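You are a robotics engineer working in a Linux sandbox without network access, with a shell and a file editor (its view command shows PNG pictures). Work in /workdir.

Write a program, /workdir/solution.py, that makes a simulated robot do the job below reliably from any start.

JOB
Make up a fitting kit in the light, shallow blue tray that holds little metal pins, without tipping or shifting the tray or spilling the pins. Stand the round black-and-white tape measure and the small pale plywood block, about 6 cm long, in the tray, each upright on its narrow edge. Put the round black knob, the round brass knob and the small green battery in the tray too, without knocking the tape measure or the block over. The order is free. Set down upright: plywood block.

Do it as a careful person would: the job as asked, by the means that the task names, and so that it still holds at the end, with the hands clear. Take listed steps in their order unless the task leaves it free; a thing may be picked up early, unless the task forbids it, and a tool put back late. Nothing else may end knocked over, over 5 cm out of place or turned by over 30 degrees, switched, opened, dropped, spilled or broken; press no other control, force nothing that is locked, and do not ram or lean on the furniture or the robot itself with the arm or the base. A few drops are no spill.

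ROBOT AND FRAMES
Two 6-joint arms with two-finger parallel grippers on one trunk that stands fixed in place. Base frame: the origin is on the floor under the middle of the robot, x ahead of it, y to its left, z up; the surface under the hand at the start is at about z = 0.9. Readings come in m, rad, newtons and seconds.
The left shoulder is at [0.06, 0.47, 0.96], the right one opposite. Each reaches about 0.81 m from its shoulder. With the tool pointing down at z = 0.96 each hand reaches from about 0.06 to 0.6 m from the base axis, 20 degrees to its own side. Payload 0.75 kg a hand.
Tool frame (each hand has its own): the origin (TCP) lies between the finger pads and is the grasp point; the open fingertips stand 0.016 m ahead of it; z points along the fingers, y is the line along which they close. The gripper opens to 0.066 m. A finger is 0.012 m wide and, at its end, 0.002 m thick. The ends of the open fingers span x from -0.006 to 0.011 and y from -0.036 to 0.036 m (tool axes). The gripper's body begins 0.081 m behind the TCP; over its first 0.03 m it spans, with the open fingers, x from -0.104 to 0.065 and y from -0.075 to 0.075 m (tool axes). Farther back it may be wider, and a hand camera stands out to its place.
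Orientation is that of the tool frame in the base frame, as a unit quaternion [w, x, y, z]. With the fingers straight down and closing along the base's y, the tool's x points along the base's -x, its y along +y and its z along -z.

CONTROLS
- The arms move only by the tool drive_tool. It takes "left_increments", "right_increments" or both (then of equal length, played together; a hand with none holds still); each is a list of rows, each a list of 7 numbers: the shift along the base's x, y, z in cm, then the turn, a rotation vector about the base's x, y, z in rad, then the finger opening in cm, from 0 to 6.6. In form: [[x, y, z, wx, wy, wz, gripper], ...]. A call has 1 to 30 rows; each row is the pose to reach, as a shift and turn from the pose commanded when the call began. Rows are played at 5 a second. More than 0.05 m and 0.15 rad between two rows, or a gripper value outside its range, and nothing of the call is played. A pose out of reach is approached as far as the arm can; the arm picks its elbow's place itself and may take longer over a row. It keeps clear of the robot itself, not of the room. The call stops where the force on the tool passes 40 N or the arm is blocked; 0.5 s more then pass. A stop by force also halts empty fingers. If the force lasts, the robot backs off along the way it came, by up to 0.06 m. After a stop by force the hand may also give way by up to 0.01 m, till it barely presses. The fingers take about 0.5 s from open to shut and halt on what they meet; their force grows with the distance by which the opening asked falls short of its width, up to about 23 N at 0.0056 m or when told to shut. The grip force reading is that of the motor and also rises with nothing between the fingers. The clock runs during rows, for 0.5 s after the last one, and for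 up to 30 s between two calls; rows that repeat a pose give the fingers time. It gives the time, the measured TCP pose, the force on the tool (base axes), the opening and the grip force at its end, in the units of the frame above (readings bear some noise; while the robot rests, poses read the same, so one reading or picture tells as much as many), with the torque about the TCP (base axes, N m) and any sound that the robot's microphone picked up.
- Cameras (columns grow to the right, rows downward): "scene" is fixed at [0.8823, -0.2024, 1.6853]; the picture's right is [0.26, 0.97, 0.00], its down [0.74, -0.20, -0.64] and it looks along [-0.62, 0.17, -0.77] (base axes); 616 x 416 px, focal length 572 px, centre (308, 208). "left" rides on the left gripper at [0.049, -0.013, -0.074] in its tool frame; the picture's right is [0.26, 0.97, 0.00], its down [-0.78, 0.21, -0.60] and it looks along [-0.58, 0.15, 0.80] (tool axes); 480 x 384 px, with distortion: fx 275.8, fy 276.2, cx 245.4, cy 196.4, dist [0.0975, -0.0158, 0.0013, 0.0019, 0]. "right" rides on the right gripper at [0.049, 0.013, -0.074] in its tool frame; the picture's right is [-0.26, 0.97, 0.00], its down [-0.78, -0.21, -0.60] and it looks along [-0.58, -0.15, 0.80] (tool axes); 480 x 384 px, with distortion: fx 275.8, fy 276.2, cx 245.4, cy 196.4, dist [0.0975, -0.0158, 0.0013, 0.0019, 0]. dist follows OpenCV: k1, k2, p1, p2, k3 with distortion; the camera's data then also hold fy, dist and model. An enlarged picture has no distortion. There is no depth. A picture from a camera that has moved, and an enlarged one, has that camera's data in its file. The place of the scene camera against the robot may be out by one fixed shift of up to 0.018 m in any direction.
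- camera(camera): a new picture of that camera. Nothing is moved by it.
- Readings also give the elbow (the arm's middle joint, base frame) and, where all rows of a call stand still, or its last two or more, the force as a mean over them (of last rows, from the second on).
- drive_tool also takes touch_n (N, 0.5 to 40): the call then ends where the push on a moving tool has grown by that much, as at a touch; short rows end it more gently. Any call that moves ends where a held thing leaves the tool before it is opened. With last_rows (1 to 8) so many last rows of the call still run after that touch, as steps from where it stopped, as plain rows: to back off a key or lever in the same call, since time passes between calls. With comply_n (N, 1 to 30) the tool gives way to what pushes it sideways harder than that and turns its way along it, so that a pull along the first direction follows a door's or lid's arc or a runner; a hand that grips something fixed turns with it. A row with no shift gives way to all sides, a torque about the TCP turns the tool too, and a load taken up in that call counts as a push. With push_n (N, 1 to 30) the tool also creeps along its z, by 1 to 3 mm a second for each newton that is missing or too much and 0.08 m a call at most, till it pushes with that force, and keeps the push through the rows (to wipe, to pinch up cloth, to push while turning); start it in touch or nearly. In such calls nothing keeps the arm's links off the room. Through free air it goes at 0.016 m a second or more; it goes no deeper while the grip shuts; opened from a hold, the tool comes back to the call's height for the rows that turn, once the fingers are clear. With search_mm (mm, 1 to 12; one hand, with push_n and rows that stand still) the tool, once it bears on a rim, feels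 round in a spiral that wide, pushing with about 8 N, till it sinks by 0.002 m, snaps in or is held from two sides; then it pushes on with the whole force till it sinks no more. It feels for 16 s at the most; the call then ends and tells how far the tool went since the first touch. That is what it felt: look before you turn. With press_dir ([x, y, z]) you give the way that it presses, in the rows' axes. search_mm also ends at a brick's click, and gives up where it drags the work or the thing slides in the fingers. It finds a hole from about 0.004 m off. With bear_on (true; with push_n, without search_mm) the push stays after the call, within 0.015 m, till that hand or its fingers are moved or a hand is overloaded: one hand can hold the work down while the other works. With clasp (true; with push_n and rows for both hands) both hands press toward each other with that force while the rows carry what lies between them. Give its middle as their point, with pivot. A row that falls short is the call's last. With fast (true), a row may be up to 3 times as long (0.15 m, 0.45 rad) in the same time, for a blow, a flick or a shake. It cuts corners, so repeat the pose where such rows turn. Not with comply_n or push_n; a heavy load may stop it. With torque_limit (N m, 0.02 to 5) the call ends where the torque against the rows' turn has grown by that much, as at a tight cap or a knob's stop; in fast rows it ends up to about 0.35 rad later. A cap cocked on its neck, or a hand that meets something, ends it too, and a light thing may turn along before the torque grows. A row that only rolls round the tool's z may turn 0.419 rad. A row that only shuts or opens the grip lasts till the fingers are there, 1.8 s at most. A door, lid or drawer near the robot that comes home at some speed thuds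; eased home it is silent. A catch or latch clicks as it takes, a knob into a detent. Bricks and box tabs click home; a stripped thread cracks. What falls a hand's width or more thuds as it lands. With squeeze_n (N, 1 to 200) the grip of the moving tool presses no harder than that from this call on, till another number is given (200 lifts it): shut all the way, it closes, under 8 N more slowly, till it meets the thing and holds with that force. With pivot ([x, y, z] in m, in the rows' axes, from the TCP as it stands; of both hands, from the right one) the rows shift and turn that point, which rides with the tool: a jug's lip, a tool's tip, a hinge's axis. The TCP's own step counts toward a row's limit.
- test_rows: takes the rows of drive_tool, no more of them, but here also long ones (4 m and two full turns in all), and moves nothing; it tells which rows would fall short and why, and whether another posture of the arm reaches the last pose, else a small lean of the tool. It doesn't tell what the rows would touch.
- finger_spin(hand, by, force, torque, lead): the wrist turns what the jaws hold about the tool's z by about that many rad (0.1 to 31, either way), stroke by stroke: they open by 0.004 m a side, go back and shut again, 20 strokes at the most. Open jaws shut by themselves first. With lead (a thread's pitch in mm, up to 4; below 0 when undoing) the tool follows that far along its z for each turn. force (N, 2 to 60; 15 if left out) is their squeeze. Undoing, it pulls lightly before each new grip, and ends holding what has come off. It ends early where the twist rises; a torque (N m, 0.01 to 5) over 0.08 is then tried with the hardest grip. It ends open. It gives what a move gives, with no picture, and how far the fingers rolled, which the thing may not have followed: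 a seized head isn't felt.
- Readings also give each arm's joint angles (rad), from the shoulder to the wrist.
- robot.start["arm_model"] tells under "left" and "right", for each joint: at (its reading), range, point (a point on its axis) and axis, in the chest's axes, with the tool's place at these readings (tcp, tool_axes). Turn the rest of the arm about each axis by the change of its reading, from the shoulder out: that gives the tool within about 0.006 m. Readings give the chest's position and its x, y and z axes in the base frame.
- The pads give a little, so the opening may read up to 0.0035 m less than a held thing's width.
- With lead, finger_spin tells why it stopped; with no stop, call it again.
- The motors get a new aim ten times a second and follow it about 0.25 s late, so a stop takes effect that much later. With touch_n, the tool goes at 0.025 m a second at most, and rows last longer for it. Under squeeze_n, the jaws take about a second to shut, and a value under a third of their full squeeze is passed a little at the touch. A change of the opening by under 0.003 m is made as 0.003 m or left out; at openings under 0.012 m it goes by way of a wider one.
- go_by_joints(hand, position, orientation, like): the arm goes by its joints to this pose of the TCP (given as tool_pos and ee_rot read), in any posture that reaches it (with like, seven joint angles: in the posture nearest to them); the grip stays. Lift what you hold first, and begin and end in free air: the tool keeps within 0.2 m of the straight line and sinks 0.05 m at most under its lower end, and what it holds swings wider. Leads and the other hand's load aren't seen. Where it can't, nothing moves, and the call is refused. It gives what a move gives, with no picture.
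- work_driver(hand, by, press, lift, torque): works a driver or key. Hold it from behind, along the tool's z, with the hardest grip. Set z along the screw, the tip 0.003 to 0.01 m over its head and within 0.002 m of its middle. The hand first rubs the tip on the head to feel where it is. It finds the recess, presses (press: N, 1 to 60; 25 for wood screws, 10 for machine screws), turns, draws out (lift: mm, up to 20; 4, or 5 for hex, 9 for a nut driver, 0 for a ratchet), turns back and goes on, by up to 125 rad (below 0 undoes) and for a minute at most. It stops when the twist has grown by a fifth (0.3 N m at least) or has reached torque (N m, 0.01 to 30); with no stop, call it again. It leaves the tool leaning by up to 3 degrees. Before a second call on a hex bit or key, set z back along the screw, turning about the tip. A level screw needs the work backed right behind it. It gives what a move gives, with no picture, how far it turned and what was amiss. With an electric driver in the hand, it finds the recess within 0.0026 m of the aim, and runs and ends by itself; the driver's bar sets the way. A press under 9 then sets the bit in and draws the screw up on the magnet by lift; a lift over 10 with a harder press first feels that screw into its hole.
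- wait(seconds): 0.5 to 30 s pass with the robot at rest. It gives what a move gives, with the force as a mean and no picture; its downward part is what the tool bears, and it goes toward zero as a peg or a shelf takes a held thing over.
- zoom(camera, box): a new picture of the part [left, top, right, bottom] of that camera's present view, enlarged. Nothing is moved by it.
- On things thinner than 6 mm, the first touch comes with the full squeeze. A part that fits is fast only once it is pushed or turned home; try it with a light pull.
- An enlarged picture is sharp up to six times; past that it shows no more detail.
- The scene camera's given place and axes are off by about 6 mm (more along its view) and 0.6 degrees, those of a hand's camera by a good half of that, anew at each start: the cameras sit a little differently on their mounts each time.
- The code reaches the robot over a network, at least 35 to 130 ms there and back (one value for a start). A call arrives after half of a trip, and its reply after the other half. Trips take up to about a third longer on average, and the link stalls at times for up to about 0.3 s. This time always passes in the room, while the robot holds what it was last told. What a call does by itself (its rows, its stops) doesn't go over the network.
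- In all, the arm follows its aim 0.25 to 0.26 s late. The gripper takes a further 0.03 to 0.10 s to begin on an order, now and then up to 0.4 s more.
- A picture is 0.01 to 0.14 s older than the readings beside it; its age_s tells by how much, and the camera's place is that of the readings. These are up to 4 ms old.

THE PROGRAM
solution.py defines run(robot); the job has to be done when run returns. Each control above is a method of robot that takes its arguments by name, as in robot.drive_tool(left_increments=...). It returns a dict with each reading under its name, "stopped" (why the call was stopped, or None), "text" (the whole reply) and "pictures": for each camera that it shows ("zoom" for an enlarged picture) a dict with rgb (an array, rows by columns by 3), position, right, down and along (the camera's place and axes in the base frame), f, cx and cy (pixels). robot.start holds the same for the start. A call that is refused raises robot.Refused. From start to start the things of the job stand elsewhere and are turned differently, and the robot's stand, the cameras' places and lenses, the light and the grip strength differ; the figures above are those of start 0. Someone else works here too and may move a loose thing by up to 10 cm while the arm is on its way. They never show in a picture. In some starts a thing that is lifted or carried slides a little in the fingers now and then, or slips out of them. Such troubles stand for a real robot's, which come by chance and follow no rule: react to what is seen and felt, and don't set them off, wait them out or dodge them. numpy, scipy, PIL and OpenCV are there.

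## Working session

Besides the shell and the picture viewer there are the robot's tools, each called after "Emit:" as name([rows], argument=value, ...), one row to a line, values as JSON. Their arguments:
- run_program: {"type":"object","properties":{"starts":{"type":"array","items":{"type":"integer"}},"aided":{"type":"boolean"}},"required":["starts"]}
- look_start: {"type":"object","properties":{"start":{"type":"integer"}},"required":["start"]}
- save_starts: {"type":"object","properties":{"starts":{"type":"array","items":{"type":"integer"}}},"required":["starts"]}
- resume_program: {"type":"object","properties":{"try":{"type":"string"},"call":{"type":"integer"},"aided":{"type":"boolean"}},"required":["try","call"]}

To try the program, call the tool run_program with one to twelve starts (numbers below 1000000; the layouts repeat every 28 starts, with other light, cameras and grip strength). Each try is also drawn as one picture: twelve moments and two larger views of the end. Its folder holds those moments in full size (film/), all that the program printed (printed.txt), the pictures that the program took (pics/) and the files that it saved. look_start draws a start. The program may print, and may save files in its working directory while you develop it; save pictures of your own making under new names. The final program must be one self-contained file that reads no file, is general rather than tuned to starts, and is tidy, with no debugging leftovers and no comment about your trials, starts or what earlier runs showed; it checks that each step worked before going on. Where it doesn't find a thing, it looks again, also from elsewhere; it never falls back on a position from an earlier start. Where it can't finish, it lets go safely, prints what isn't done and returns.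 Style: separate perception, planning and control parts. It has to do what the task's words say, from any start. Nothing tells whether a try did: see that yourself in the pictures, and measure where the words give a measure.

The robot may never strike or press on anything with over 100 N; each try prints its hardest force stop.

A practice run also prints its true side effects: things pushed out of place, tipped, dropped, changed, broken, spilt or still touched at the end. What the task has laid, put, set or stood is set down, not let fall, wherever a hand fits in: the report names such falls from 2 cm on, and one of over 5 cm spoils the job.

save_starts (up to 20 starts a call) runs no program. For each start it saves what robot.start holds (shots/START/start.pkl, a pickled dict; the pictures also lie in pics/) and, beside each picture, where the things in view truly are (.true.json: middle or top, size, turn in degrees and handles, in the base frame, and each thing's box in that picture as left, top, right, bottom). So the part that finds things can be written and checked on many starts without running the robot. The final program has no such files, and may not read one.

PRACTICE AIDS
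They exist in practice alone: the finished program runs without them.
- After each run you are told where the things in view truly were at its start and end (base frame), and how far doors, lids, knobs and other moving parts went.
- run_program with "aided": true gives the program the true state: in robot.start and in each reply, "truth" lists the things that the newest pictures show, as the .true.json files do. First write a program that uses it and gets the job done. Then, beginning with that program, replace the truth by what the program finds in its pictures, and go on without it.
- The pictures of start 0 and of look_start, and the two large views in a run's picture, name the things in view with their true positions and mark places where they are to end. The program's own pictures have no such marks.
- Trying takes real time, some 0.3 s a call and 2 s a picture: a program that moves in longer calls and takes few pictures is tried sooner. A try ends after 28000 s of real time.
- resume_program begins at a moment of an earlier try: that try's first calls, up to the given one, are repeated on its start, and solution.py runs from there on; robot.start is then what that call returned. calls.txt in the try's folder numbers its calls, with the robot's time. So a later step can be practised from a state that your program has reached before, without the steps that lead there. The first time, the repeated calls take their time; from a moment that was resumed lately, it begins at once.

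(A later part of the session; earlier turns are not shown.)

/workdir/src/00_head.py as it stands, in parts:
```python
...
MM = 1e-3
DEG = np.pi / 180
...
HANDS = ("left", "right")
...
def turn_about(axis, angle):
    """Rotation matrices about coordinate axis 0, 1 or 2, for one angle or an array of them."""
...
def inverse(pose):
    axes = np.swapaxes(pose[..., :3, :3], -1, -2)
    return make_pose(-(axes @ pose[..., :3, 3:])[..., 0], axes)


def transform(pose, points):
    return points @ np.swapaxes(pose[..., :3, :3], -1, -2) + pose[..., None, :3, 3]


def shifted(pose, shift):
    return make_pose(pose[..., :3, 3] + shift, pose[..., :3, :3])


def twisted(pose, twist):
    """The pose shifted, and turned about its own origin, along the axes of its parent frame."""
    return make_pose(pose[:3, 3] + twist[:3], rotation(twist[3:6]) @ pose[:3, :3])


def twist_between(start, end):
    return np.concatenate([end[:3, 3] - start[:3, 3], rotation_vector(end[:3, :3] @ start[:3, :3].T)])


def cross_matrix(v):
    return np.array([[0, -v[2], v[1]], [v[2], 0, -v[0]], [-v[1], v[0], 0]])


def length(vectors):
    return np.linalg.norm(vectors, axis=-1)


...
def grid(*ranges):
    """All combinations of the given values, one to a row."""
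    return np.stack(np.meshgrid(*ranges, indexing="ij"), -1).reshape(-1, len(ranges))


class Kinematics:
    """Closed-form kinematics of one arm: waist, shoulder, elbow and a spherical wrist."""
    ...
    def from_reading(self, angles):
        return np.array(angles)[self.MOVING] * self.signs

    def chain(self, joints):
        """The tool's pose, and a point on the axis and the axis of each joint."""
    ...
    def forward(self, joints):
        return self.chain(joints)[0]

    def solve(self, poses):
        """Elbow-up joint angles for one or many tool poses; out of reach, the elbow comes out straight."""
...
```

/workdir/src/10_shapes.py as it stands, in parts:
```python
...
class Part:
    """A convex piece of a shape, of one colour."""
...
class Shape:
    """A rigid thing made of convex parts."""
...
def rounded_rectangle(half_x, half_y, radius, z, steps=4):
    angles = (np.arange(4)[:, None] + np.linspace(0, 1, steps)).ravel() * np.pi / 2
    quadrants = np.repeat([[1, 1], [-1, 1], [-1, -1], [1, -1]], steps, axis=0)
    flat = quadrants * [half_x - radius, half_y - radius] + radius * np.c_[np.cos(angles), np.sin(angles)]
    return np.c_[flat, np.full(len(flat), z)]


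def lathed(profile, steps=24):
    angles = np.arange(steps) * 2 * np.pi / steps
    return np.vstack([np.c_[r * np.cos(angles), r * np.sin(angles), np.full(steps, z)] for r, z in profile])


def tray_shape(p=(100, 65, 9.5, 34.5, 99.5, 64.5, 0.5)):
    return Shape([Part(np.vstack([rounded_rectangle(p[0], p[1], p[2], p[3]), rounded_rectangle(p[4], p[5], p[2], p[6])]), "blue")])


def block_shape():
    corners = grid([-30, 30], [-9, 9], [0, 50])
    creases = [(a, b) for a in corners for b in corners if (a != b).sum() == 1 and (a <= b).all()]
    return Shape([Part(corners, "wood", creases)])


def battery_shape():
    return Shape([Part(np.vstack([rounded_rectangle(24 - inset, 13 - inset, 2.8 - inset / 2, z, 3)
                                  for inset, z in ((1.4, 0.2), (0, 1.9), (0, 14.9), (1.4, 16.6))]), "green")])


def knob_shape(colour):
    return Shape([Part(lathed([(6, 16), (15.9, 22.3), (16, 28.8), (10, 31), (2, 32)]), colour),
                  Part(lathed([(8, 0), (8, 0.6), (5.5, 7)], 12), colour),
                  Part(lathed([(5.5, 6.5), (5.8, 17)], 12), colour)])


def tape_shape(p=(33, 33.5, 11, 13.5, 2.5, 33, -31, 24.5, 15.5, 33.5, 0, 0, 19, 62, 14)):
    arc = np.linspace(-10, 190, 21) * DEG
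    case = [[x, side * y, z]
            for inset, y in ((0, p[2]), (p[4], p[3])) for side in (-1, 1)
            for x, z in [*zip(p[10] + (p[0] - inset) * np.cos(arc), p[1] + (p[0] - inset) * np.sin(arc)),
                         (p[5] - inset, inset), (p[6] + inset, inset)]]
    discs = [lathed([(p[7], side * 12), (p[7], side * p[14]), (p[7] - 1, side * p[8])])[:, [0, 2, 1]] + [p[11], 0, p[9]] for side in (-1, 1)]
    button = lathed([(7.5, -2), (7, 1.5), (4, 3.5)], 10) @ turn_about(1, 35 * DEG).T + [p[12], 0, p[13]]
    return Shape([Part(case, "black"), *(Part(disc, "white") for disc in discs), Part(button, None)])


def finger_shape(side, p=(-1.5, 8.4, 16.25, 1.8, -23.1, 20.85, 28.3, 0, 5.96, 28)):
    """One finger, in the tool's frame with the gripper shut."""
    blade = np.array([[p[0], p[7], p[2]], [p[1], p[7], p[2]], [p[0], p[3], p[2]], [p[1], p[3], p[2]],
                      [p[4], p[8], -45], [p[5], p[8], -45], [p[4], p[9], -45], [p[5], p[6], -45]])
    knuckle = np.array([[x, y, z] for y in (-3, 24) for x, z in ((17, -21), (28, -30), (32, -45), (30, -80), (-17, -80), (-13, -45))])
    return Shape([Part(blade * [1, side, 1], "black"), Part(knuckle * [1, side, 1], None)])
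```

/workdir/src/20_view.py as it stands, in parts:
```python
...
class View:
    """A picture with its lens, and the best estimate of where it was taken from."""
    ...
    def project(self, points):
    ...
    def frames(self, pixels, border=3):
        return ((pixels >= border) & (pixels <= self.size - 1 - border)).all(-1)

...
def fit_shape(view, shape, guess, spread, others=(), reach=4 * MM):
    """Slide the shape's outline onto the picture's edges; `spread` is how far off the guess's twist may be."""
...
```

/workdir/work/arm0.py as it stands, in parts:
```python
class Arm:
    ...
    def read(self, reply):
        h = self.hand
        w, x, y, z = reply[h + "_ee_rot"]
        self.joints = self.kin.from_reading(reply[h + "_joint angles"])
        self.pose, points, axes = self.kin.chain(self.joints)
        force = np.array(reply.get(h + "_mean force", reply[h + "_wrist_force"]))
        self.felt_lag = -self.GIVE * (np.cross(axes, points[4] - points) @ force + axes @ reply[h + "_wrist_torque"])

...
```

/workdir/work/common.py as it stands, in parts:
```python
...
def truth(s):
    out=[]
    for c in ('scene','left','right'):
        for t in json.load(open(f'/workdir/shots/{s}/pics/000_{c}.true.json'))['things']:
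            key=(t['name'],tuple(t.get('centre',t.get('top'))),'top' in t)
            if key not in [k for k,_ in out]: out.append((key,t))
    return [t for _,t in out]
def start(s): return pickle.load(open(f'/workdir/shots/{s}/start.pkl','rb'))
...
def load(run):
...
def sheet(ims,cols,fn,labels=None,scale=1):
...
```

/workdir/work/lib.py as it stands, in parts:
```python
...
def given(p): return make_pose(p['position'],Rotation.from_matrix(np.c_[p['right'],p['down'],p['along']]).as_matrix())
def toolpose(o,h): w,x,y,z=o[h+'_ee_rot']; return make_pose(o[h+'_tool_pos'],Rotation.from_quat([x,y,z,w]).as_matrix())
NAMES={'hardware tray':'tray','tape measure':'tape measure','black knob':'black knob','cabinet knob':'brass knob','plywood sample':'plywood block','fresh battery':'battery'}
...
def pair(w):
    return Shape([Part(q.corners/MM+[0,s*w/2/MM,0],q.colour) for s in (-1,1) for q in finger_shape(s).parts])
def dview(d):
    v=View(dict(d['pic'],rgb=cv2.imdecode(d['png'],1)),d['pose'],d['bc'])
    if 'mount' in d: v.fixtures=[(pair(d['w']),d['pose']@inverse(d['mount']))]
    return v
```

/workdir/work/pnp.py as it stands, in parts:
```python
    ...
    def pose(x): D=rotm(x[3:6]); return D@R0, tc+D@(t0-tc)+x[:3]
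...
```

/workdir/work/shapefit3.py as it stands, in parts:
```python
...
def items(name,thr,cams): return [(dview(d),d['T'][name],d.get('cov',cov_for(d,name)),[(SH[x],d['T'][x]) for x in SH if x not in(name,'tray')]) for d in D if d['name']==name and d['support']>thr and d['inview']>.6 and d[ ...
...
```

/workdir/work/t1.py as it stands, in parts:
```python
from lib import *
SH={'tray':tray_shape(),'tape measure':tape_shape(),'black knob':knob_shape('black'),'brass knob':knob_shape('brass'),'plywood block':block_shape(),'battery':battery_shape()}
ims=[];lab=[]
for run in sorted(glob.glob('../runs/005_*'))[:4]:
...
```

View /workdir/work/a.png

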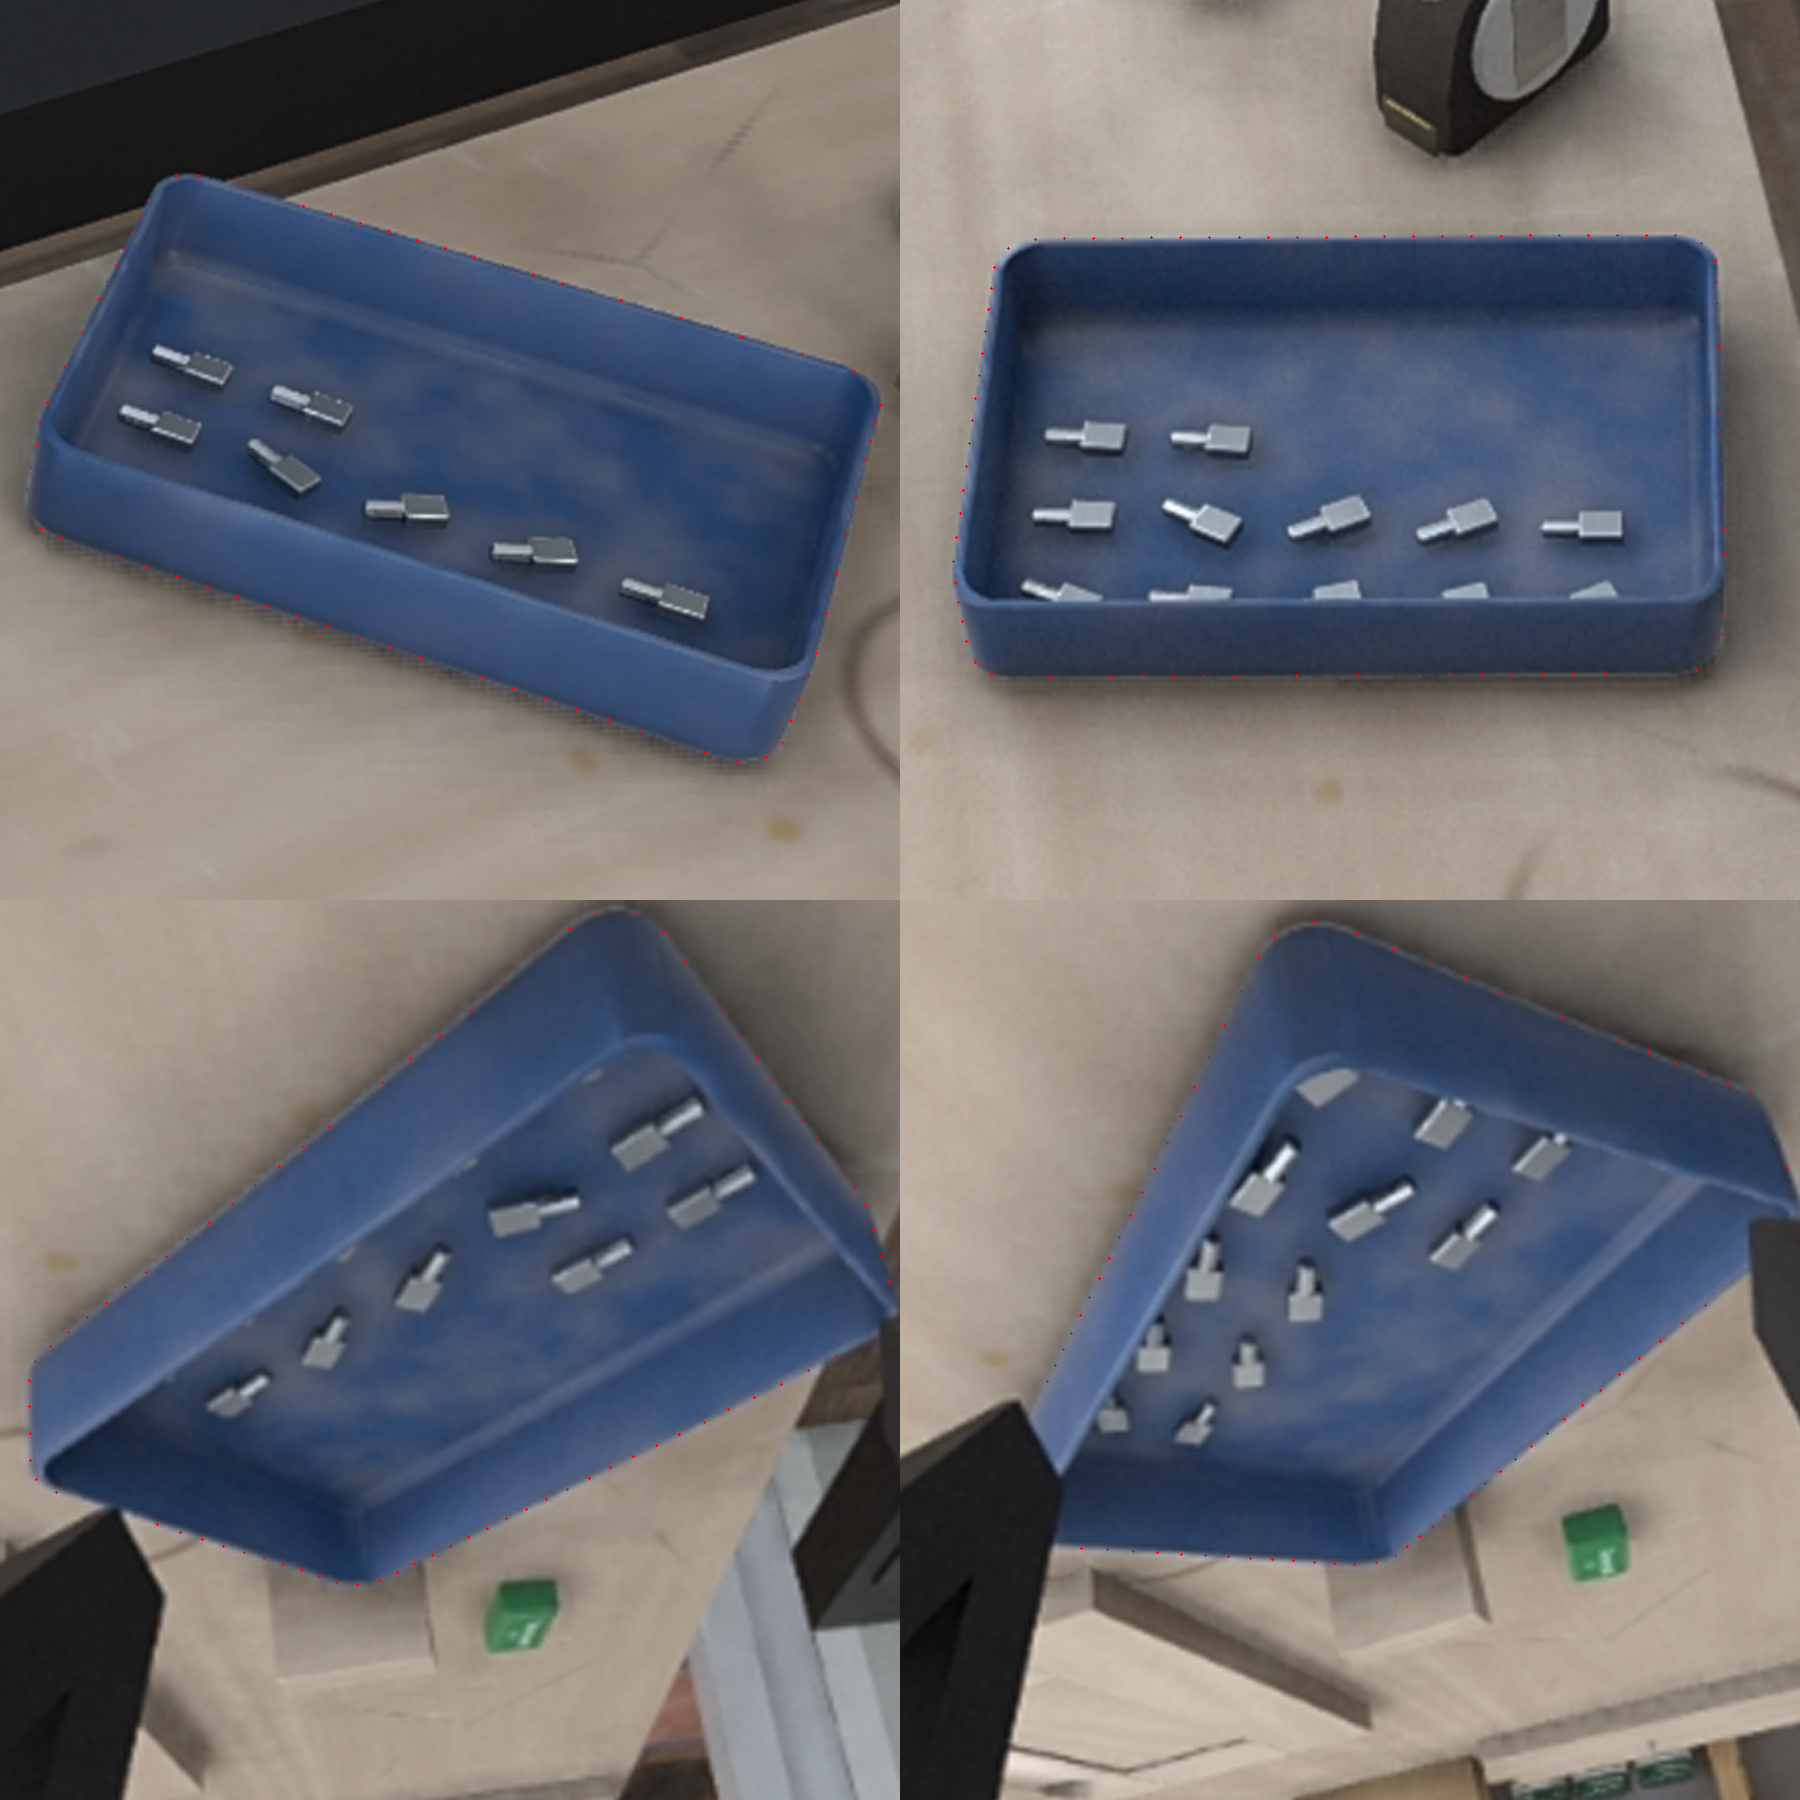

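```bash
cd /workdir/work; python - <<'E'
s=open('../src/10_shapes.py').read()
a=s.index("def tray_shape"); b=s.index("def block_shape")
s=s[:a]+'''def bevelled_box(half_x, half_y, radius, profile):
    return np.vstack([rounded_rectangle(half_x - inset, half_y - inset, radius - inset / 2, z) for inset, z in profile])


def tray_shape():
    return Shape([Part(bevelled_box(100.2, 65.2, 11.3, [(1.7, 0.1), (0.1, 3.1), (0, 33.1), (1.4, 34.2)]), "blue")])


'''+s[b:]
a=s.index("def battery_shape"); b=s.index("def knob_shape")
s=s[:a]+'''def battery_shape():
    return Shape([Part(bevelled_box(24, 13, 2.8, [(1.4, 0.2), (0, 1.9), (0, 14.9), (1.4, 16.6)]), "green")])


'''+s[b:]
a=s.index("def tape_shape")
s=s[:a]+'''def tape_shape():
    arc = np.linspace(0, 180, 15) * DEG
    case = [[x, side * y, z] for inset, y in ((0, 13.2), (1.4, 15.4)) for side in (-1, 1)
            for x, z in [*zip((35.3 - inset) * np.cos(arc) - 0.6, 32.9 + (35.3 - inset) * np.sin(arc)),
                         (36.5 - inset, 2 + inset), (34.5 - inset, inset), (inset - 35.3, 2 + inset), (inset - 33.3, inset)]]
    discs = [lathed([(26.8, side * 12), (26.8, side * 18), (26, side * 18.7)])[:, [0, 2, 1]] + [-2, 0, 35] for side in (-1, 1)]
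    button = lathed([(9.5, -3), (9, 2.5), (5, 5)], 10) @ turn_about(1, 36 * DEG).T + [20.5, 0, 61.5]
    return Shape([Part(case, "black"), *(Part(disc, "white") for disc in discs), Part(button, None)])


def finger_pair(opening):
    """Both fingers, in the tool's frame."""
    blade = np.array([[x, y, 16.25] for x in (-1.5, 8.4) for y in (0, 1.8)] + [[x, y, -45] for x in (-23.1, 20.85) for y in (6, 28.3)])
    knuckle = np.array([[x, y, z] for y in (-3, 24) for x, z in ((17, -21), (28, -30), (32, -45), (30, -80), (-17, -80), (-13, -45))])
    return Shape([Part((corners + [0, opening / 2 / MM, 0]) * [1, side, 1], colour)
                  for side in (-1, 1) for corners, colour in ((blade, "black"), (knuckle, None))])
'''
open('../src/10_shapes.py','w').write(s)
s=open('lib.py').read()
s=s.replace("    return Shape([Part(q.corners/MM+[0,s*w/2/MM,0],q.colour) for s in (-1,1) for q in finger_shape(s).parts])","    return finger_pair(w)")
s+='''SH={'tray':tray_shape(),'tape measure':tape_shape(),'black knob':knob_shape('black'),'brass knob':knob_shape('brass'),'plywood block':block_shape(),'battery':battery_shape()}
'''
open('lib.py','w').write(s)
E
cat > err1.py <<'E'
from lib import *
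D=pickle.load(open('views2.pkl','rb')); OUT=[]
for d in D:
    if d['cam']=='scene' or d['support']<.85 or d['inview']<.5: continue
    v=dview(d); ms={}
    for n in [d['name']]+[k for k in SH if k!=d['name']]:
        oth=[(SH[k],d['T'][k]) for k in SH if k!=n]
        if n!=d['name'] and d['name']!='tray': continue
        c=d['T'][n][:3,3]
        if (c-v.eye)@v.pose[:3,2]<.05 or length(c-v.eye)>.45: continue
        m=fit_shape(v,SH[n],d['T'][n],[.01]*3+[.05]*3,oth,.006)
        if m.support>.85 and m.share_in_view>.6: ms[n]=(inverse(d['pose'])@m.pose,m.information,m.support)
    OUT.append(({k:x for k,x in d.items() if k!='png'},ms))
pickle.dump(OUT,open('err.pkl','wb')); print(len(OUT),sum(len(m) for _,m in OUT))
E
python err1.py
cat > err2.py <<'E'
from lib import *
from scipy.optimize import minimize
OUT=pickle.load(open('err.pkl','rb')); S0=start(0); KIN={h:Kinematics(S0,h) for h in HANDS}
def grav(K,q):
    T,P,A=K.chain(q); pts=np.array([P[2],P[4],transform(T,np.array([[-.015,0,-.11]]))[0]]); m=np.array([1.1,.7,1.0]); out=np.zeros(6)
    for j in range(6):
        for k,first in enumerate((1,2,5)):
            if j<=first: out[j]+=A[j]@np.cross(pts[k]-P[j],[0,0,-9.81*m[k]])
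    return out
def Ad(c,o,R=np.eye(3)):
    A=np.eye(6); A[:3,3:]=-cross_matrix(c-o); return A@block_diag(R,R)
G={}
for d,ms in OUT: G.setdefault((d['run'],d['cam']),[]).append((d,ms))
DATA=[]
for key,L in G.items():
    K=KIN[key[1]]; F=[];Y=[];N=[];pic=[]
    for i,(d,ms) in enumerate(L):
        q=K.from_reading(d['q']); T,P,A=K.chain(q); g=grav(K,q); C=d['R']@d['mount']
        tau=np.cross(A,P[4]-P)@d['force']+A@d['torque']
        for n,(rel,info,_) in ms.items():
            M=C@rel; y=twist_between(M,d['T'][n]); c=(M[:3,3]+d['T'][n][:3,3])/2
            J=np.r_[np.cross(A,c-P).T,A.T]
            f=dict(off=J,flex=J*g,gain=J*(q-[0,.3,1.2,0,1.5,0]),sin=J*np.sin(q),cos=J*np.cos(q),back=J*np.tanh(g/.1),fric=J*tau,toolt=Ad(c,T[:3,3],T[:3,:3])[:,:3],toolr=Ad(c,T[:3,3],T[:3,:3])[:,3:],
                   baset=np.eye(6)[:,:3],baser=Ad(c,P[0])[:,3:],tcpr=Ad(c,T[:3,3])[:,3:],joff=Ad(c,T[:3,3])[:,3:]@A.T,
                   link=np.r_[np.c_[P[2]-P[1],P[4]-P[2]],np.zeros((3,2))],
                   obj=np.hstack([np.eye(6)[:,[0,1,5]]*[.0003,.0003,.005]*(n==k) for k in SH]))
            ray=c-C[:3,3]
            cov=np.linalg.inv(info+np.eye(6)*10)+block_diag(np.outer(ray,ray)*(.003 if n=='tray' else .015)**2+np.eye(3)*.0003**2,np.eye(3)*(.004 if n=='tray' else .02)**2)
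            F.append(f);Y.append(y);N.append(cov);pic.append((i,Ad(c,T[:3,3]),J))
    F={k:np.vstack([f[k] for f in F]) for k in F[0]}
    same=np.kron(np.equal.outer([p[0] for p in pic],[p[0] for p in pic]),np.ones((6,6))); AA=np.vstack([p[1] for p in pic])
    DATA.append((key,F,np.concatenate(Y),block_diag(*N),AA[:,:3]@AA[:,:3].T*same,AA[:,3:]@AA[:,3:].T*same))
def run(groups,show=False):
    sig={'off':.05,'flex':.02,'gain':.02,'sin':.02,'cos':.02,'back':.02,'fric':.02,'toolt':.005,'toolr':.05,'baset':.005,'baser':.03,'tcpr':.05,'joff':.05,'link':.01,'obj':1}
    tot=0;chi=0;n=0;X=[]
    for key,F,Y,N,Kt,Kr in DATA:
        A=np.hstack([F[g] for g in groups+['obj']]); s=np.concatenate([np.full(F[g].shape[1],sig[g]) for g in groups+['obj']])
        Cn=N+Kt*.0003**2+Kr*.001**2; C=(A*s**2)@A.T+Cn; a=np.linalg.solve(C,Y); tot+=Y@a+np.linalg.slogdet(C)[1]-np.linalg.slogdet(Cn)[1]; x=s**2*(A.T@a); r=Y-A@x; chi+=r@np.linalg.solve(Cn,r); n+=len(Y); X.append(x[:-18]*1e3)
        if show: print(key[0][-3:],key[1][0],x[:-18]*1e3,round(r@np.linalg.solve(Cn,r)/len(Y),2))
    print(groups,round(tot),round(chi/n,2))
    if show: print(np.mean(X,0));print(np.std(X,0))
if __name__=='__main__':
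    run(['off']); run(['toolt','toolr']); run(['baset','tcpr'])
    for g in ['flex','gain','back','fric','toolt','toolr','baset','baser','tcpr','joff','link']: run(['off',g])
    run(['off','flex'],True)
E
python err2.py
```

```text
358 444
['off'] 9410 2.77
['toolt', 'toolr'] 189913 59.6
['baset', 'tcpr'] 54203 18.41
['off', 'flex'] 7450 2.05
['off', 'gain'] 6739 1.77
['off', 'back'] 8549 2.45
['off', 'fric'] 9503 2.63
['off', 'toolt'] 7763 2.18
['off', 'toolr'] 8521 2.39
['off', 'baset'] 6727 1.9
['off', 'baser'] 8838 2.55
['off', 'tcpr'] 8543 2.38
['off', 'joff'] 8173 2.26
['off', 'link'] 8156 2.31
rt1 l [  38.6  -35.5   29.9 -110.9  -11.5   29.7    0.     1.5   -2.9   26.9    6.7    0.1] 2.97
rt1 r [-17.8 -17.1  15.3  51.9 -13.4   0.3   0.    0.7  -0.6   9.    3.   -0.3] 1.39
t14 l [ 21.7  18.1  -5.3 -31.8  34.7 -79.    0.   -1.1  -2.2  21.   34.7  -1.2] 5.39
t14 r [ 23.7 -37.4 111.2 -29.4 -67.  -11.5   0.    1.7 -14.8  21.8  17.9  -0.4] 1.53
t16 l [ 34.  -26.4  90.4 -93.1 -22.9  49.4   0.    0.5 -13.2  15.1  22.2   1.2] 3.98
t16 r [  0.3 -35.2  52.7  20.8 -49.   38.1   0.    1.4  -3.8  12.9  11.    0.3] 1.61
rt2 l [-13.4  26.6 -44.8  44.4  44.8  32.5   0.   -0.7   2.   12.9   9.6   0.3] 2.06
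rt2 r [ 20.4  12.5 -21.4 -55.9   6.7  57.9   0.   -0.4   2.6   2.7   1.4  -0. ] 1.53
t27 l [-20.1  35.1   2.5  62.6  30.1 -28.5   0.   -1.3  -6.4   7.2  23.2   0.2] 1.25
t27 r [  1.1   4.1 -15.3 -13.9  11.7  -7.3   0.   -0.1   2.6   2.5   6.6  -0.8] 1.54
rt3 l [ 12.5  -0.8 -11.6 -25.4  16.3 -95.    0.    0.    1.3   7.1  11.4  -0.3] 2.93
rt3 r [ 0.9  6.2  7.2 -4.7 11.1 57.2  0.  -0.3 -2.7  7.2 11.5  0.3] 1.22
rt5 l [ -9.7  48.5   2.7  49.9  46.8 -10.9   0.   -2.4  -7.1  -1.5  23.3  -1.2] 3.27
rt5 r [-37.2 -24.4  23.6  97.3 -16.7  11.8   0.    0.9  -0.8   5.2   9.    0.1] 1.3
rt6 l [  2.4 -14.3  11.9 -24.4 -16.   -9.7   0.    0.7  -1.1  17.3  -4.4   0.3] 0.84
rt6 r [  6.2   8.2 -20.7 -32.3   9.8 -25.6   0.   -0.4   3.1  -1.7  -0.7  -1.4] 1.05
['off', 'flex'] 7450 2.05
[ 4.  -2.  14.3 -5.9  1.   0.6  0.   0.  -2.8 10.3 11.7 -0.2]
[20.  25.6 39.7 55.3 30.8 43.1  0.   1.1  5.2  8.2 10.   0.7]
```

```bash
cd /workdir/work; cat > err3.py <<'E'
from err2 import *
groups=['off','flex','gain','sin','cos','back','fric','toolt','toolr','baset','baser','link','obj']
sig={'off':.04,'flex':.01,'gain':.01,'sin':.01,'cos':.01,'back':.01,'fric':.005,'toolt':.003,'toolr':.01,'baset':.003,'baser':.01,'link':.005,'obj':1}
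F=DATA[0][1]; s=np.concatenate([np.full(F[g].shape[1],sig[g]) for g in groups]); 
for nt,nr in((.0003,.001),(.0008,.002)):
    H=[]
    for key,F,Y,N,Kt,Kr in DATA:
        A=np.hstack([F[g] for g in groups]); Cn=N+Kt*nt**2+Kr*nr**2; W=np.linalg.inv(Cn); H.append((A.T@W@A,A.T@W@Y,Y@W@Y,len(Y),np.linalg.slogdet(Cn)[1]))
    mu=np.zeros(len(s)); free=np.concatenate([np.full(F[g].shape[1],g in('flex','back','fric','toolt','toolr','link','baset')) for g in groups])
    for it in range(400):
        X=[];V=[];chi=0;tot=0
        for h,b,yy,n,ld in H:
            C=np.linalg.inv(h+np.diag(s**-2)); x=C@(b+mu/s**2); X.append(x);V.append(np.diag(C)); c=yy-2*x@b+x@h@x; chi+=c/n/16; tot+=c+(((x-mu)/s)**2).sum()+ld+np.linalg.slogdet(h*np.outer(s,s)+np.eye(len(s)))[1]
        X=np.array(X); mu=X.mean(0)*free; s=np.sqrt(((X-mu)**2+V).mean(0)); s[-18:]=1
    print(chi,tot); i=0
    for g in groups[:-1]:
        k=F[g].shape[1]; print(g,'mean',mu[i:i+k]*1e3,'sd',s[i:i+k]*1e3); i+=k
E
python err3.py
```

```text
1.294838723299839 -26345.2765258004
off mean [ 0.  0. -0. -0.  0.  0.] sd [13.7  2.4  4.7 54.  28.5 42.7]
flex mean [ 0.  -0.3 -0.9 -1.7 -1.1 -3.9] sd [10.   0.   0.1  0.4  0.6 10. ]
gain mean [ 0. -0. -0. -0.  0. -0.] sd [0.4 0.2 0.1 0.6 0.2 2.5]
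sin mean [ 0. -0.  0. -0. -0. -0.] sd [1.4 0.2 2.7 0.6 2.8 0.6]
cos mean [-0.  0.  0. -0. -0. -0.] sd [3.7 3.6 0.2 9.2 0.3 3.2]
back mean [  0.    4.9  -1.2  -0.    0.  -32. ] sd [10.   2.4  4.4  0.3  0.1  7.7]
fric mean [-0.2  0.1  0.1 -1.7 -0.  12.4] sd [0.4 0.1 0.  0.3 0.2 3.4]
toolt mean [ 0.1 -0.3 -3.3] sd [0.8 1.1 1.6]
toolr mean [0.6 3.3 0.7] sd [ 1.9  3.8 10. ]
baset mean [-0.  -0.1 -2.7] sd [4.9 3.  1.8]
baser mean [0. 0. 0.] sd [4.5 7.6 8.8]
link mean [ 1.5 -2.6] sd [3.1 2.6]
0.9845370461480204 -26327.05271986278
off mean [ 0.  0. -0. -0.  0.  0.] sd [14.1  2.1  3.4 54.7 27.2 42.7]
flex mean [ 0.  -0.1  0.1 -0.4  0.6 -3.7] sd [10.   0.   0.1  0.3  0.3  9.9]
gain mean [ 0. -0.  0. -0.  0. -0.] sd [0.3 0.2 0.1 0.3 0.1 2.4]
sin mean [ 0. -0.  0. -0. -0. -0.] sd [0.4 0.1 2.6 0.3 0.7 0.4]
cos mean [-0.  0. -0. -0. -0. -0.] sd [1.8 3.  0.1 1.1 0.2 0.8]
back mean [  0.    3.1  -5.5   0.1   0.2 -20.3] sd [10.   2.   3.2  0.1  0.1  7. ]
fric mean [-0.1 -0.   0.  -0.1  0.   8.9] sd [0.1 0.  0.  0.3 0.1 1.7]
toolt mean [ 0.1 -0.3 -3.2] sd [1.  1.1 1.6]
toolr mean [0.5 2.7 0.2] sd [ 1.7  4.2 10. ]
baset mean [-0.5 -0.2 -2.4] sd [4.7 3.2 0.3]
baser mean [0. 0. 0.] sd [3.9 6.5 8.9]
link mean [ 0.5 -0.6] sd [3.2 2.4]
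```

```bash
cd /workdir/work; cat > err4.py <<'E'
from err2 import *
from scipy.optimize import least_squares
def true(K,q,x):
    T=K.forward(q+x[:6]+grav(K,q)*x[18:24]); T=twisted(T,np.r_[x[6:9]+np.cross(x[15:18],T[:3,3]-K.shoulder),x[15:18]]); return T@twisted(np.eye(4),x[9:15])
for sig in (np.r_[[.05]*6,[.005]*3,[.0015]*3,[.003]*3,[1e-5]*9],np.r_[[.05]*6,[.005]*3,[.0015]*3,[.003]*3,[.008]*3,1e-5,.001,.002,.005,.005,1e-5]):
  X=[]
  for (key,L),dat in zip(G.items(),DATA):
    K=KIN[key[1]]; _,F,Y,N,Kt,Kr=dat; W=np.linalg.inv(np.linalg.cholesky(N+Kt*.0003**2+Kr*.001**2+F['obj']@F['obj'].T))
    def f(x):
        r=[]
        for d,ms in L:
            q=K.from_reading(d['q']); C=true(K,q,x)@inverse(K.forward(q))@d['R']@d['mount']
            r+=[twist_between(C@rel,d['T'][n]) for n,(rel,_,_) in ms.items()]
        return np.r_[W@np.concatenate(r),x/sig]
    s=least_squares(f,np.zeros(24),x_scale=sig,max_nfev=6); x=s.x
    E=np.array([twist_between(K.forward(q),true(K,q,x)) for q in [K.from_reading(d['q']) for d,_ in L]])
    X.append(x*1e3); print(key[0][-3:],key[1][0],x[:15]*1e3 if sig[15]<1e-4 else '',round(2*s.cost/len(Y),2),E[:,:3].mean(0)*1e3,E[:,:3].std(0)*1e3)
  print(np.mean(X,0));print(np.std(X,0))
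print(np.std([twist_between(KIN[d['cam']].forward(KIN[d['cam']].from_reading(d['q'])),d['R']) for d,_ in OUT],0)*1e3)
E
python err4.py
```

```text
rt1 l [  33.5   -0.7  -10.6 -109.9   -8.2   25.1   -4.5    5.8   -3.2    0.5    0.7   -3.4    1.4    2.6    0.1] 2.16 [-6.4  0.8  4.3] [3.3 2.4 3.9]
rt1 r [-14.2   6.5  -0.5  49.6 -14.9   4.7  -2.4  -3.2   1.7   0.4  -0.1  -2.5   1.2  -1.9   0. ] 1.07 [-1.5 -0.5  3. ] [2.2 1.1 2. ]
t14 l [  9.2   6.1  10.5 -33.1  25.8 -83.9  11.    3.1   3.3   2.5  -5.1  -6.2  -8.    1.6  -0.3] 3.14 [1.9 9.3 2.2] [1.9 3.6 2. ]
t14 r [ 12.8   1.    6.5 -32.2 -62.1 -11.7  -9.7  -0.5   0.8   0.2   0.3  -0.5  -1.    3.3  -0. ] 0.7 [-1.4  5.5  0.2] [1.9 3.3 1.4]
t16 l [ 27.4  -8.6   4.  -93.1 -16.1  43.5  -2.6   6.5  -1.6  -0.3  -1.1  -0.9  -1.3   6.3   0.2] 3.06 [-4.8  2.4  3.2] [2.8 2.1 5.3]
t16 r [ -1.1  -1.8   9.4  19.4 -44.1  40.3  -4.8  -2.9   1.1   0.6   0.6  -2.1   0.3   2.5   0.1] 1.09 [-3.2  2.6  3. ] [2.5 1.7 0.9]
rt2 l [-10.8  10.3 -24.8  45.9  42.6  36.3   1.3  -2.9  -6.3   0.1   0.4  -4.5   3.4   5.6   0.1] 2.13 [ 0.2  2.8 -0.7] [1.1 0.7 2.1]
rt2 r [ 20.2   5.3  -0.5 -56.3   3.4  58.5  -0.6   1.2  -0.1  -1.1  -0.9   0.1   1.3   5.2   0.2] 1.42 [ 0.5  1.3 -1.9] [1.3 1.2 3. ]
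t27 l [-16.    9.9  -7.9  60.9  23.1 -21.5   1.3  -3.4  -0.2  -1.    0.   -1.1   0.2  13.4  -0.1] 0.91 [ 2.9  0.5 -2. ] [2.3 1.1 3. ]
t27 r [  5.9   0.6   8.1 -13.9   7.3  -4.7   3.4   0.    2.4  -0.2  -0.3  -0.7  -0.6   5.8  -0. ] 1.02 [ 1.5 -1.9 -0.1] [0.9 0.7 0.8]
rt3 l [  9.6  -0.8  -1.3 -26.8  16.5 -95.4   2.5   0.8  -0.7   0.5   0.4  -2.3   3.1   3.5  -0.3] 2.77 [-0.3  3.5  1. ] [0.8 1.4 1.8]
rt3 r [ 0.9  0.7 -7.4 -4.3 15.  54.9  0.8 -0.1 -3.3 -0.1 -0.4 -2.  -4.8  4.7  0.2] 1.19 [ 0.1 -2.   0.1] [0.3 0.5 0.3]
rt5 l [-17.5  12.4  -6.6  49.8  40.2 -14.4   6.7  -0.5   3.7   1.   -0.2   1.3  -1.    2.6  -0.1] 2.81 [ 2.   4.3 -3.1] [1.4 0.9 2.1]
rt5 r [-26.9  -3.7   8.3  95.7 -15.3  18.4   0.4  -6.1  -0.9   0.5   0.6  -2.2   3.4  -3.9   0.1] 0.78 [-0.7 -1.9  5.4] [3.3 1.4 4. ]
rt6 l [  8.6   7.5  -6.6 -21.3 -21.2  -7.1  -6.6  -0.3   1.4   0.1   0.6  -1.9   2.2   3.7  -0. ] 0.68 [-2.  -3.5  3.3] [1.7 1.1 1. ]
rt6 r [  7.2   3.2   5.6 -32.6   4.5 -26.5   1.6   1.3   1.4   0.2  -0.4  -1.7  -1.6  -1.   -0.1] 0.91 [ 2.4 -2.4 -0.9] [1.  0.8 1.4]
[ 3.   3.  -0.9 -6.4 -0.2  1.  -0.1 -0.1 -0.   0.2 -0.3 -1.9 -0.1  3.4  0.   0.  -0.   0.  -0.  -0.   0.   0.   0.  -0. ]
[16.3  5.5  9.2 54.8 27.7 43.3  4.9  3.2  2.5  0.8  1.3  1.7  2.9  3.8  0.2  0.   0.   0.   0.   0.   0.   0.   0.   0. ]
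rt1 l  1.9 [-5.8  1.   4.3] [3.3 2.3 3.1]
rt1 r  1.04 [-1.6 -0.5  2.9] [2.4 1.  2.1]
t14 l  2.67 [1.  8.9 2.3] [1.9 3.5 3. ]
t14 r  0.66 [-1.3  5.5  0.2] [1.9 3.2 1.6]
t16 l  2.75 [-5.9  1.8  3. ] [3.  2.  6.5]
t16 r  1.08 [-3.3  2.6  3. ] [2.5 1.7 1. ]
rt2 l  2.08 [ 0.3  2.8 -0.6] [1.3 0.8 2.1]
rt2 r  1.3 [ 0.   1.4 -1.8] [1.3 1.2 2.4]
t27 l  0.75 [ 2.8  0.3 -1.7] [2.3 1.1 3. ]
t27 r  0.96 [ 1.6 -2.  -0.1] [1.  0.7 1.3]
rt3 l  2.64 [0.2 3.7 1.2] [0.8 1.5 1.1]
rt3 r  1.15 [ 0.2 -2.1  0.1] [0.3 0.5 0.6]
rt5 l  2.56 [ 1.5  4.1 -2.8] [1.3 0.9 2.2]
rt5 r  0.67 [-0.9 -2.   5.3] [3.4 1.3 4.2]
rt6 l  0.61 [-1.8 -3.5  3.4] [1.5 1.  1. ]
rt6 r  0.86 [ 2.6 -2.5 -1. ] [1.1 0.8 1.8]
[ 3.7  4.8 -0.6 -6.9 -0.2  1.2 -0.6 -0.2  0.8  0.4 -0.3 -1.4  0.4  1.7  0.   1.5  0.3  0.1  0.  -0.1 -0.3  1.8  2.7 -0. ]
[15.6 10.9 11.5 54.1 28.  43.3  4.5  3.3  2.5  0.9  1.   1.4  1.9  2.4  0.2  6.   7.9  0.5  0.   0.4  1.2  1.9  2.1  0. ]
[0.3 0.3 0.3 1.3 1.2 1.4]
```

```bash
cd /workdir/work; cat > err5.py <<'E'
from err2 import *
from scipy.optimize import least_squares
def true(K,q,x):
    T=K.forward(q+x[:6]); T=shifted(T,x[6:9]); return T@twisted(np.eye(4),x[9:15])
sig=np.r_[[.05]*6,[.005]*3,[.0015]*3,[.003]*3]
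for (key,L),dat in zip(G.items(),DATA):
    if key[1]!='left' or key[0][-2:] not in('14','t3'): continue
    K=KIN[key[1]]; _,F,Y,N,Kt,Kr=dat; W=np.linalg.inv(np.linalg.cholesky(N+Kt*.0003**2+Kr*.001**2))
    def f(x,show=False):
        r=[]
        for d,ms in L:
            q=K.from_reading(d['q']); C=true(K,q,x)@inverse(K.forward(q))@d['R']@d['mount']
            for n,(rel,_,s) in ms.items():
                r.append(twist_between(C@rel,d['T'][n]))
                if show: k=6*len(r); print(d['i'],n[:5],q.round(1),r[-1]*[1e3,1e3,1e3,57,57,57],round((fun[k-6:k]**2).sum()),round(s,2),round(d['inview'],2))
        return np.r_[W@np.concatenate(r),x/sig]
    s=least_squares(f,np.zeros(15),x_scale=sig,max_nfev=6); fun=s.fun; f(s.x,True)
E
python err5.py
```

```text
19 tray [-0.7  0.7  0.6 -0.5  1.6  1.2] [ 0.5  0.3 -0.1  0.2 -0.2  0.1] 3 0.98 0.83
34 tray [-0.7  0.7  0.6 -0.5  1.6  1.2] [ 0.1  0.   0.1  0.2 -0.  -0.2] 1 1.0 0.6
34 tape  [-0.7  0.7  0.6 -0.5  1.6  1.2] [ 0.2 -2.   0.8 -2.1 -0.1 -1. ] 6 0.9 0.6
39 tray [-0.7  0.8  0.6 -0.5  1.6  1.2] [-0.1  0.1  1.   0.1  0.  -0.4] 6 0.98 0.71
44 tray [-0.7  0.7  0.6 -0.5  1.6  1.2] [-0.1  0.4 -0.9  0.1 -0.1  0. ] 4 0.97 0.84
49 tray [-0.5  0.1  1.7 -0.6  1.2  1.4] [ 0.1  1.7 -0.2 -0.3  0.3 -0.3] 6 0.97 0.94
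54 tray [-1.1  0.6  0.5  0.   1.9 -0. ] [-7.7  4.5  5.5  1.2 -2.5  1.2] 257 0.93 0.91
59 tray [-1.1  0.1  1.4 -0.   1.3  0.1] [-0.4  1.9  0.7 -0.1 -0.   0.1] 4 0.94 1.0
64 tray [-0.7  0.5  0.9 -0.4  1.6  1.2] [-0.  -1.3 -1.  -0.3 -0.3  0.3] 4 0.95 0.83
69 tray [-0.6  0.3  1.2 -0.3  1.5  1.2] [ 0.1  0.2  0.  -0.3  0.4 -0.4] 4 0.96 1.0
74 tray [-0.8  0.6  0.9 -0.4  1.4  1. ] [ 0.7 -0.5 -0.2  0.1  0.2 -0.3] 5 0.99 0.79
74 tape  [-0.8  0.6  0.9 -0.4  1.4  1. ] [ 2.4  1.4  3.1 -1.2 -2.   1.6] 22 0.92 0.79
79 tray [-1.2  0.7  0.6  0.1  1.6 -0.5] [ 0.3 -0.2 -0.1 -0.4 -0.5 -0.1] 6 0.98 0.88
84 tray [-1.2  0.6  0.8  0.1  1.4 -0.3] [ 0.7 -1.   0.2 -0.2 -0.2 -0.1] 6 0.97 0.83
89 tray [-1.   0.1  1.6 -0.1  0.9  0.2] [-0.   0.6 -0.4  0.1 -0.3 -0.4] 5 0.99 0.78
94 tray [-0.5  0.6  0.8 -0.6  1.7  1.5] [-0.2  0.9  0.1 -0.4 -0.  -0. ] 3 1.0 0.89
99 tray [-1.1  0.3  1.3  0.   1.1 -0.1] [ 0.2 -0.1 -0.  -0.  -0.3 -0.2] 2 0.98 0.88
104 tray [-1.  -0.1  1.8 -0.1  1.   0.2] [-1.8  4.3  1.8  0.2 -0.1 -0.2] 9 1.0 1.0
109 tray [-0.7  0.5  0.8 -0.4  1.7  1.1] [ 0.1 -0.8 -0.7 -0.2  0.1  0. ] 2 0.99 0.9
114 tray [-1.1  0.3  1.3  0.1  1.1 -0.1] [ 0.6  0.5 -0.3 -0.3 -0.3  0.1] 6 0.99 0.82
119 tray [-0.9 -0.2  1.9 -0.3  0.9  0.6] [-1.4  2.   0.4 -0.1  0.2 -0.6] 7 0.99 0.97
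124 plywo [-0.6  0.4  1.1  0.   1.6 -0.9] [-3.  -0.5  5.6 -0.7 -0.8  0.8] 9 0.92 1.0
129 plywo [-0.7  0.4  1.2  0.1  1.5 -1. ] [ 1.1 -0.2  3.2 -1.  -4.5 -0.7] 40 0.94 1.0
134 batte [-0.5 -0.   1.8 -0.3  1.3  1.3] [-0.3  0.5  3.9  1.4  1.8 -0.5] 22 1.0 1.0
139 batte [-0.7  0.   1.7 -0.   1.3  0.3] [-0.8  0.2  2.7  0.8  0.2  0.5] 4 1.0 1.0
19 tray [-1.2  0.6  0.7  0.5  1.6 -1.2] [-0.9  0.2  0.4  0.1  0.2  0.4] 3 1.0 0.87
19 batte [-1.2  0.6  0.7  0.5  1.6 -1.2] [-1.6 -4.9  4.3  0.9 -0.6 -0.6] 16 1.0 0.87
39 tray [-1.2  0.6  0.7  0.5  1.7 -1.2] [-0.6  0.1  0.5  0.2  0.1  0.6] 4 1.0 0.67
44 tray [-1.2  0.6  0.7  0.5  1.7 -1.2] [-0.9  0.6  0.4  0.   0.1  0.4] 5 1.0 0.83
44 batte [-1.2  0.6  0.7  0.5  1.7 -1.2] [-2.5 -5.1  4.7  0.4 -0.3 -0.6] 11 1.0 0.83
49 tray [-0.6  0.   1.7 -0.2  1.1  0.5] [-1.  -0.4  0.5 -0.2 -0.4  0. ] 7 1.0 0.89
49 batte [-0.6  0.   1.7 -0.2  1.1  0.5] [-1.5 -1.5  4.1 -0.8 -1.3 -0.4] 15 1.0 0.89
54 tray [-0.5  0.4  0.9 -0.1  1.7  0.8] [-0.3  0.   0.5 -0.2  0.1  0.1] 2 1.0 1.0
59 tray [-0.3  0.8  0.6 -0.6  1.8  1.5] [ 0.6 -0.4 -0.6 -0.3 -0.2  0.4] 6 1.0 0.98
64 tray [-0.5  0.1  1.6 -0.3  1.2  0.7] [-0.2 -0.3  0.7 -0.1 -0.2  0.2] 3 0.97 0.91
69 tray [-0.9  0.6  0.5  0.1  1.8 -0.5] [-0.3 -0.3  0.1  0.2  0.1  0.2] 1 1.0 0.87
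74 tray [-1.3  0.4  1.2  0.5  1.4 -1.3] [-1.3 -1.  -0.3 -0.1  0.   0.4] 8 0.98 0.91
79 tray [-1.1  0.3  1.3  0.4  1.2 -1. ] [ 0.3 -0.6  0.1 -0.1 -0.1  0.3] 3 1.0 0.71
84 tray [-0.2  0.2  1.2 -0.5  1.6  1.3] [-0.3  1.  -0.1 -0.1 -0.1  0.1] 3 1.0 1.0
89 tray [-0.6  0.6  0.8 -0.2  1.6  0.7] [ 0.1 -0.7 -0.  -0.2  0.1  0.1] 2 1.0 0.9
94 tray [-0.8  0.1  1.4  0.   1.3 -0.1] [-7.5  9.6  7.3 -2.1  1.4 -1.1] 323 0.94 0.92
99 tray [-1.  -0.1  2.   0.3  0.8 -0.6] [-2.8  0.3  1.6  0.3 -0.1  0.6] 11 1.0 0.91
104 tray [-0.8  0.3  1.3  0.1  1.1 -0.2] [ 0.7 -0.7 -0.2 -0.2 -0.2  0.3] 4 0.97 0.74
109 tray [-1.3 -0.1  1.8  0.5  1.  -1.1] [-2.  -0.   1.1  0.1 -0.2  0.6] 5 0.97 1.0
114 tray [-0.9  0.6  0.7  0.1  1.7 -0.6] [-0.5  0.2  0.3  0.1  0.2  0.3] 2 1.0 0.73
119 tray [-0.3  0.2  1.5 -0.6  1.2  1.4] [-0.8 -0.2 -0.1 -0.2  0.  -0. ] 4 1.0 0.95
124 plywo [-0.4 -0.1  1.9  0.   1.4 -0.3] [ 0.1  0.   0.9 -0.2 -0.2  0.1] 1 0.93 1.0
129 plywo [-0.5 -0.2  2.   0.1  1.2 -0.6] [-0.4 -0.3  1.  -0.5  0.   0. ] 1 0.97 1.0
134 batte [-0.5  0.3  1.4  0.1  1.5 -1.3] [-0.4 -0.3  0.9 -2.8  1.2 -0.1] 4 1.0 1.0
139 batte [-0.7  0.1  1.6  0.3  1.3 -1.2] [-0.3 -0.3  0.4  0.8  1.1  0.5] 1 1.0 1.0
```

```bash
cd /workdir/work; cat > t2.py <<'E'
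from lib import *
A={}
for s in range(28):
    for t in truth(s):
        if 'centre' in t and t['name'] not in NAMES and t['name']!='shelf pin':
            c=np.array(t['centre']); R=turn_about(2,t.get('yaw',0)*DEG)[:2,:2]; P=c[:2]+grid([-.5,.5],[-.5,.5])*t['size'][:2]@R.T
            A.setdefault(t['name'],[]).append((P[:,0].min(),P[:,1].min(),P[:,1].max(),t['foot_top_z'][1]))
for n,v in A.items():
    v=np.array(v)
    if v[:,0].min()<.85 and v[:,3].max()>.9: print(n,len(v),'xmin',v[:,0].min().round(2),'y',v[:,1].min().round(2),v[:,2].max().round(2),'top',v[:,3].max())
ims=[]
for run in sorted(glob.glob('../runs/005_*')):
    L=load(run); o=L[0][2]
    for i in (7,8,9):
        p=L[i][2]['pictures']['zoom']; v=View(p,given(p),[1,1,1])
        for h in HANDS:
            u=v.project(transform(toolpose(o,h),np.array([[0,0,-.08]])))[0]
            if v.frames(u,90): ims.append(np.uint8(255*(p['rgb']/255)**.55)); break
print(len(ims)); sheet(ims[:6],3,'a.png')
E
python t2.py
```

```text
Traceback (most recent call last):
  File "/workdir/work/t2.py", line 6, in <module>
    c=np.array(t['centre']); R=turn_about(2,t.get('yaw',0)*DEG)[:2,:2]; P=c[:2]+grid([-.5,.5],[-.5,.5])*t['size'][:2]@R.T
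                                                                                                        ~^^^^^^^^
KeyError: 'size'
```

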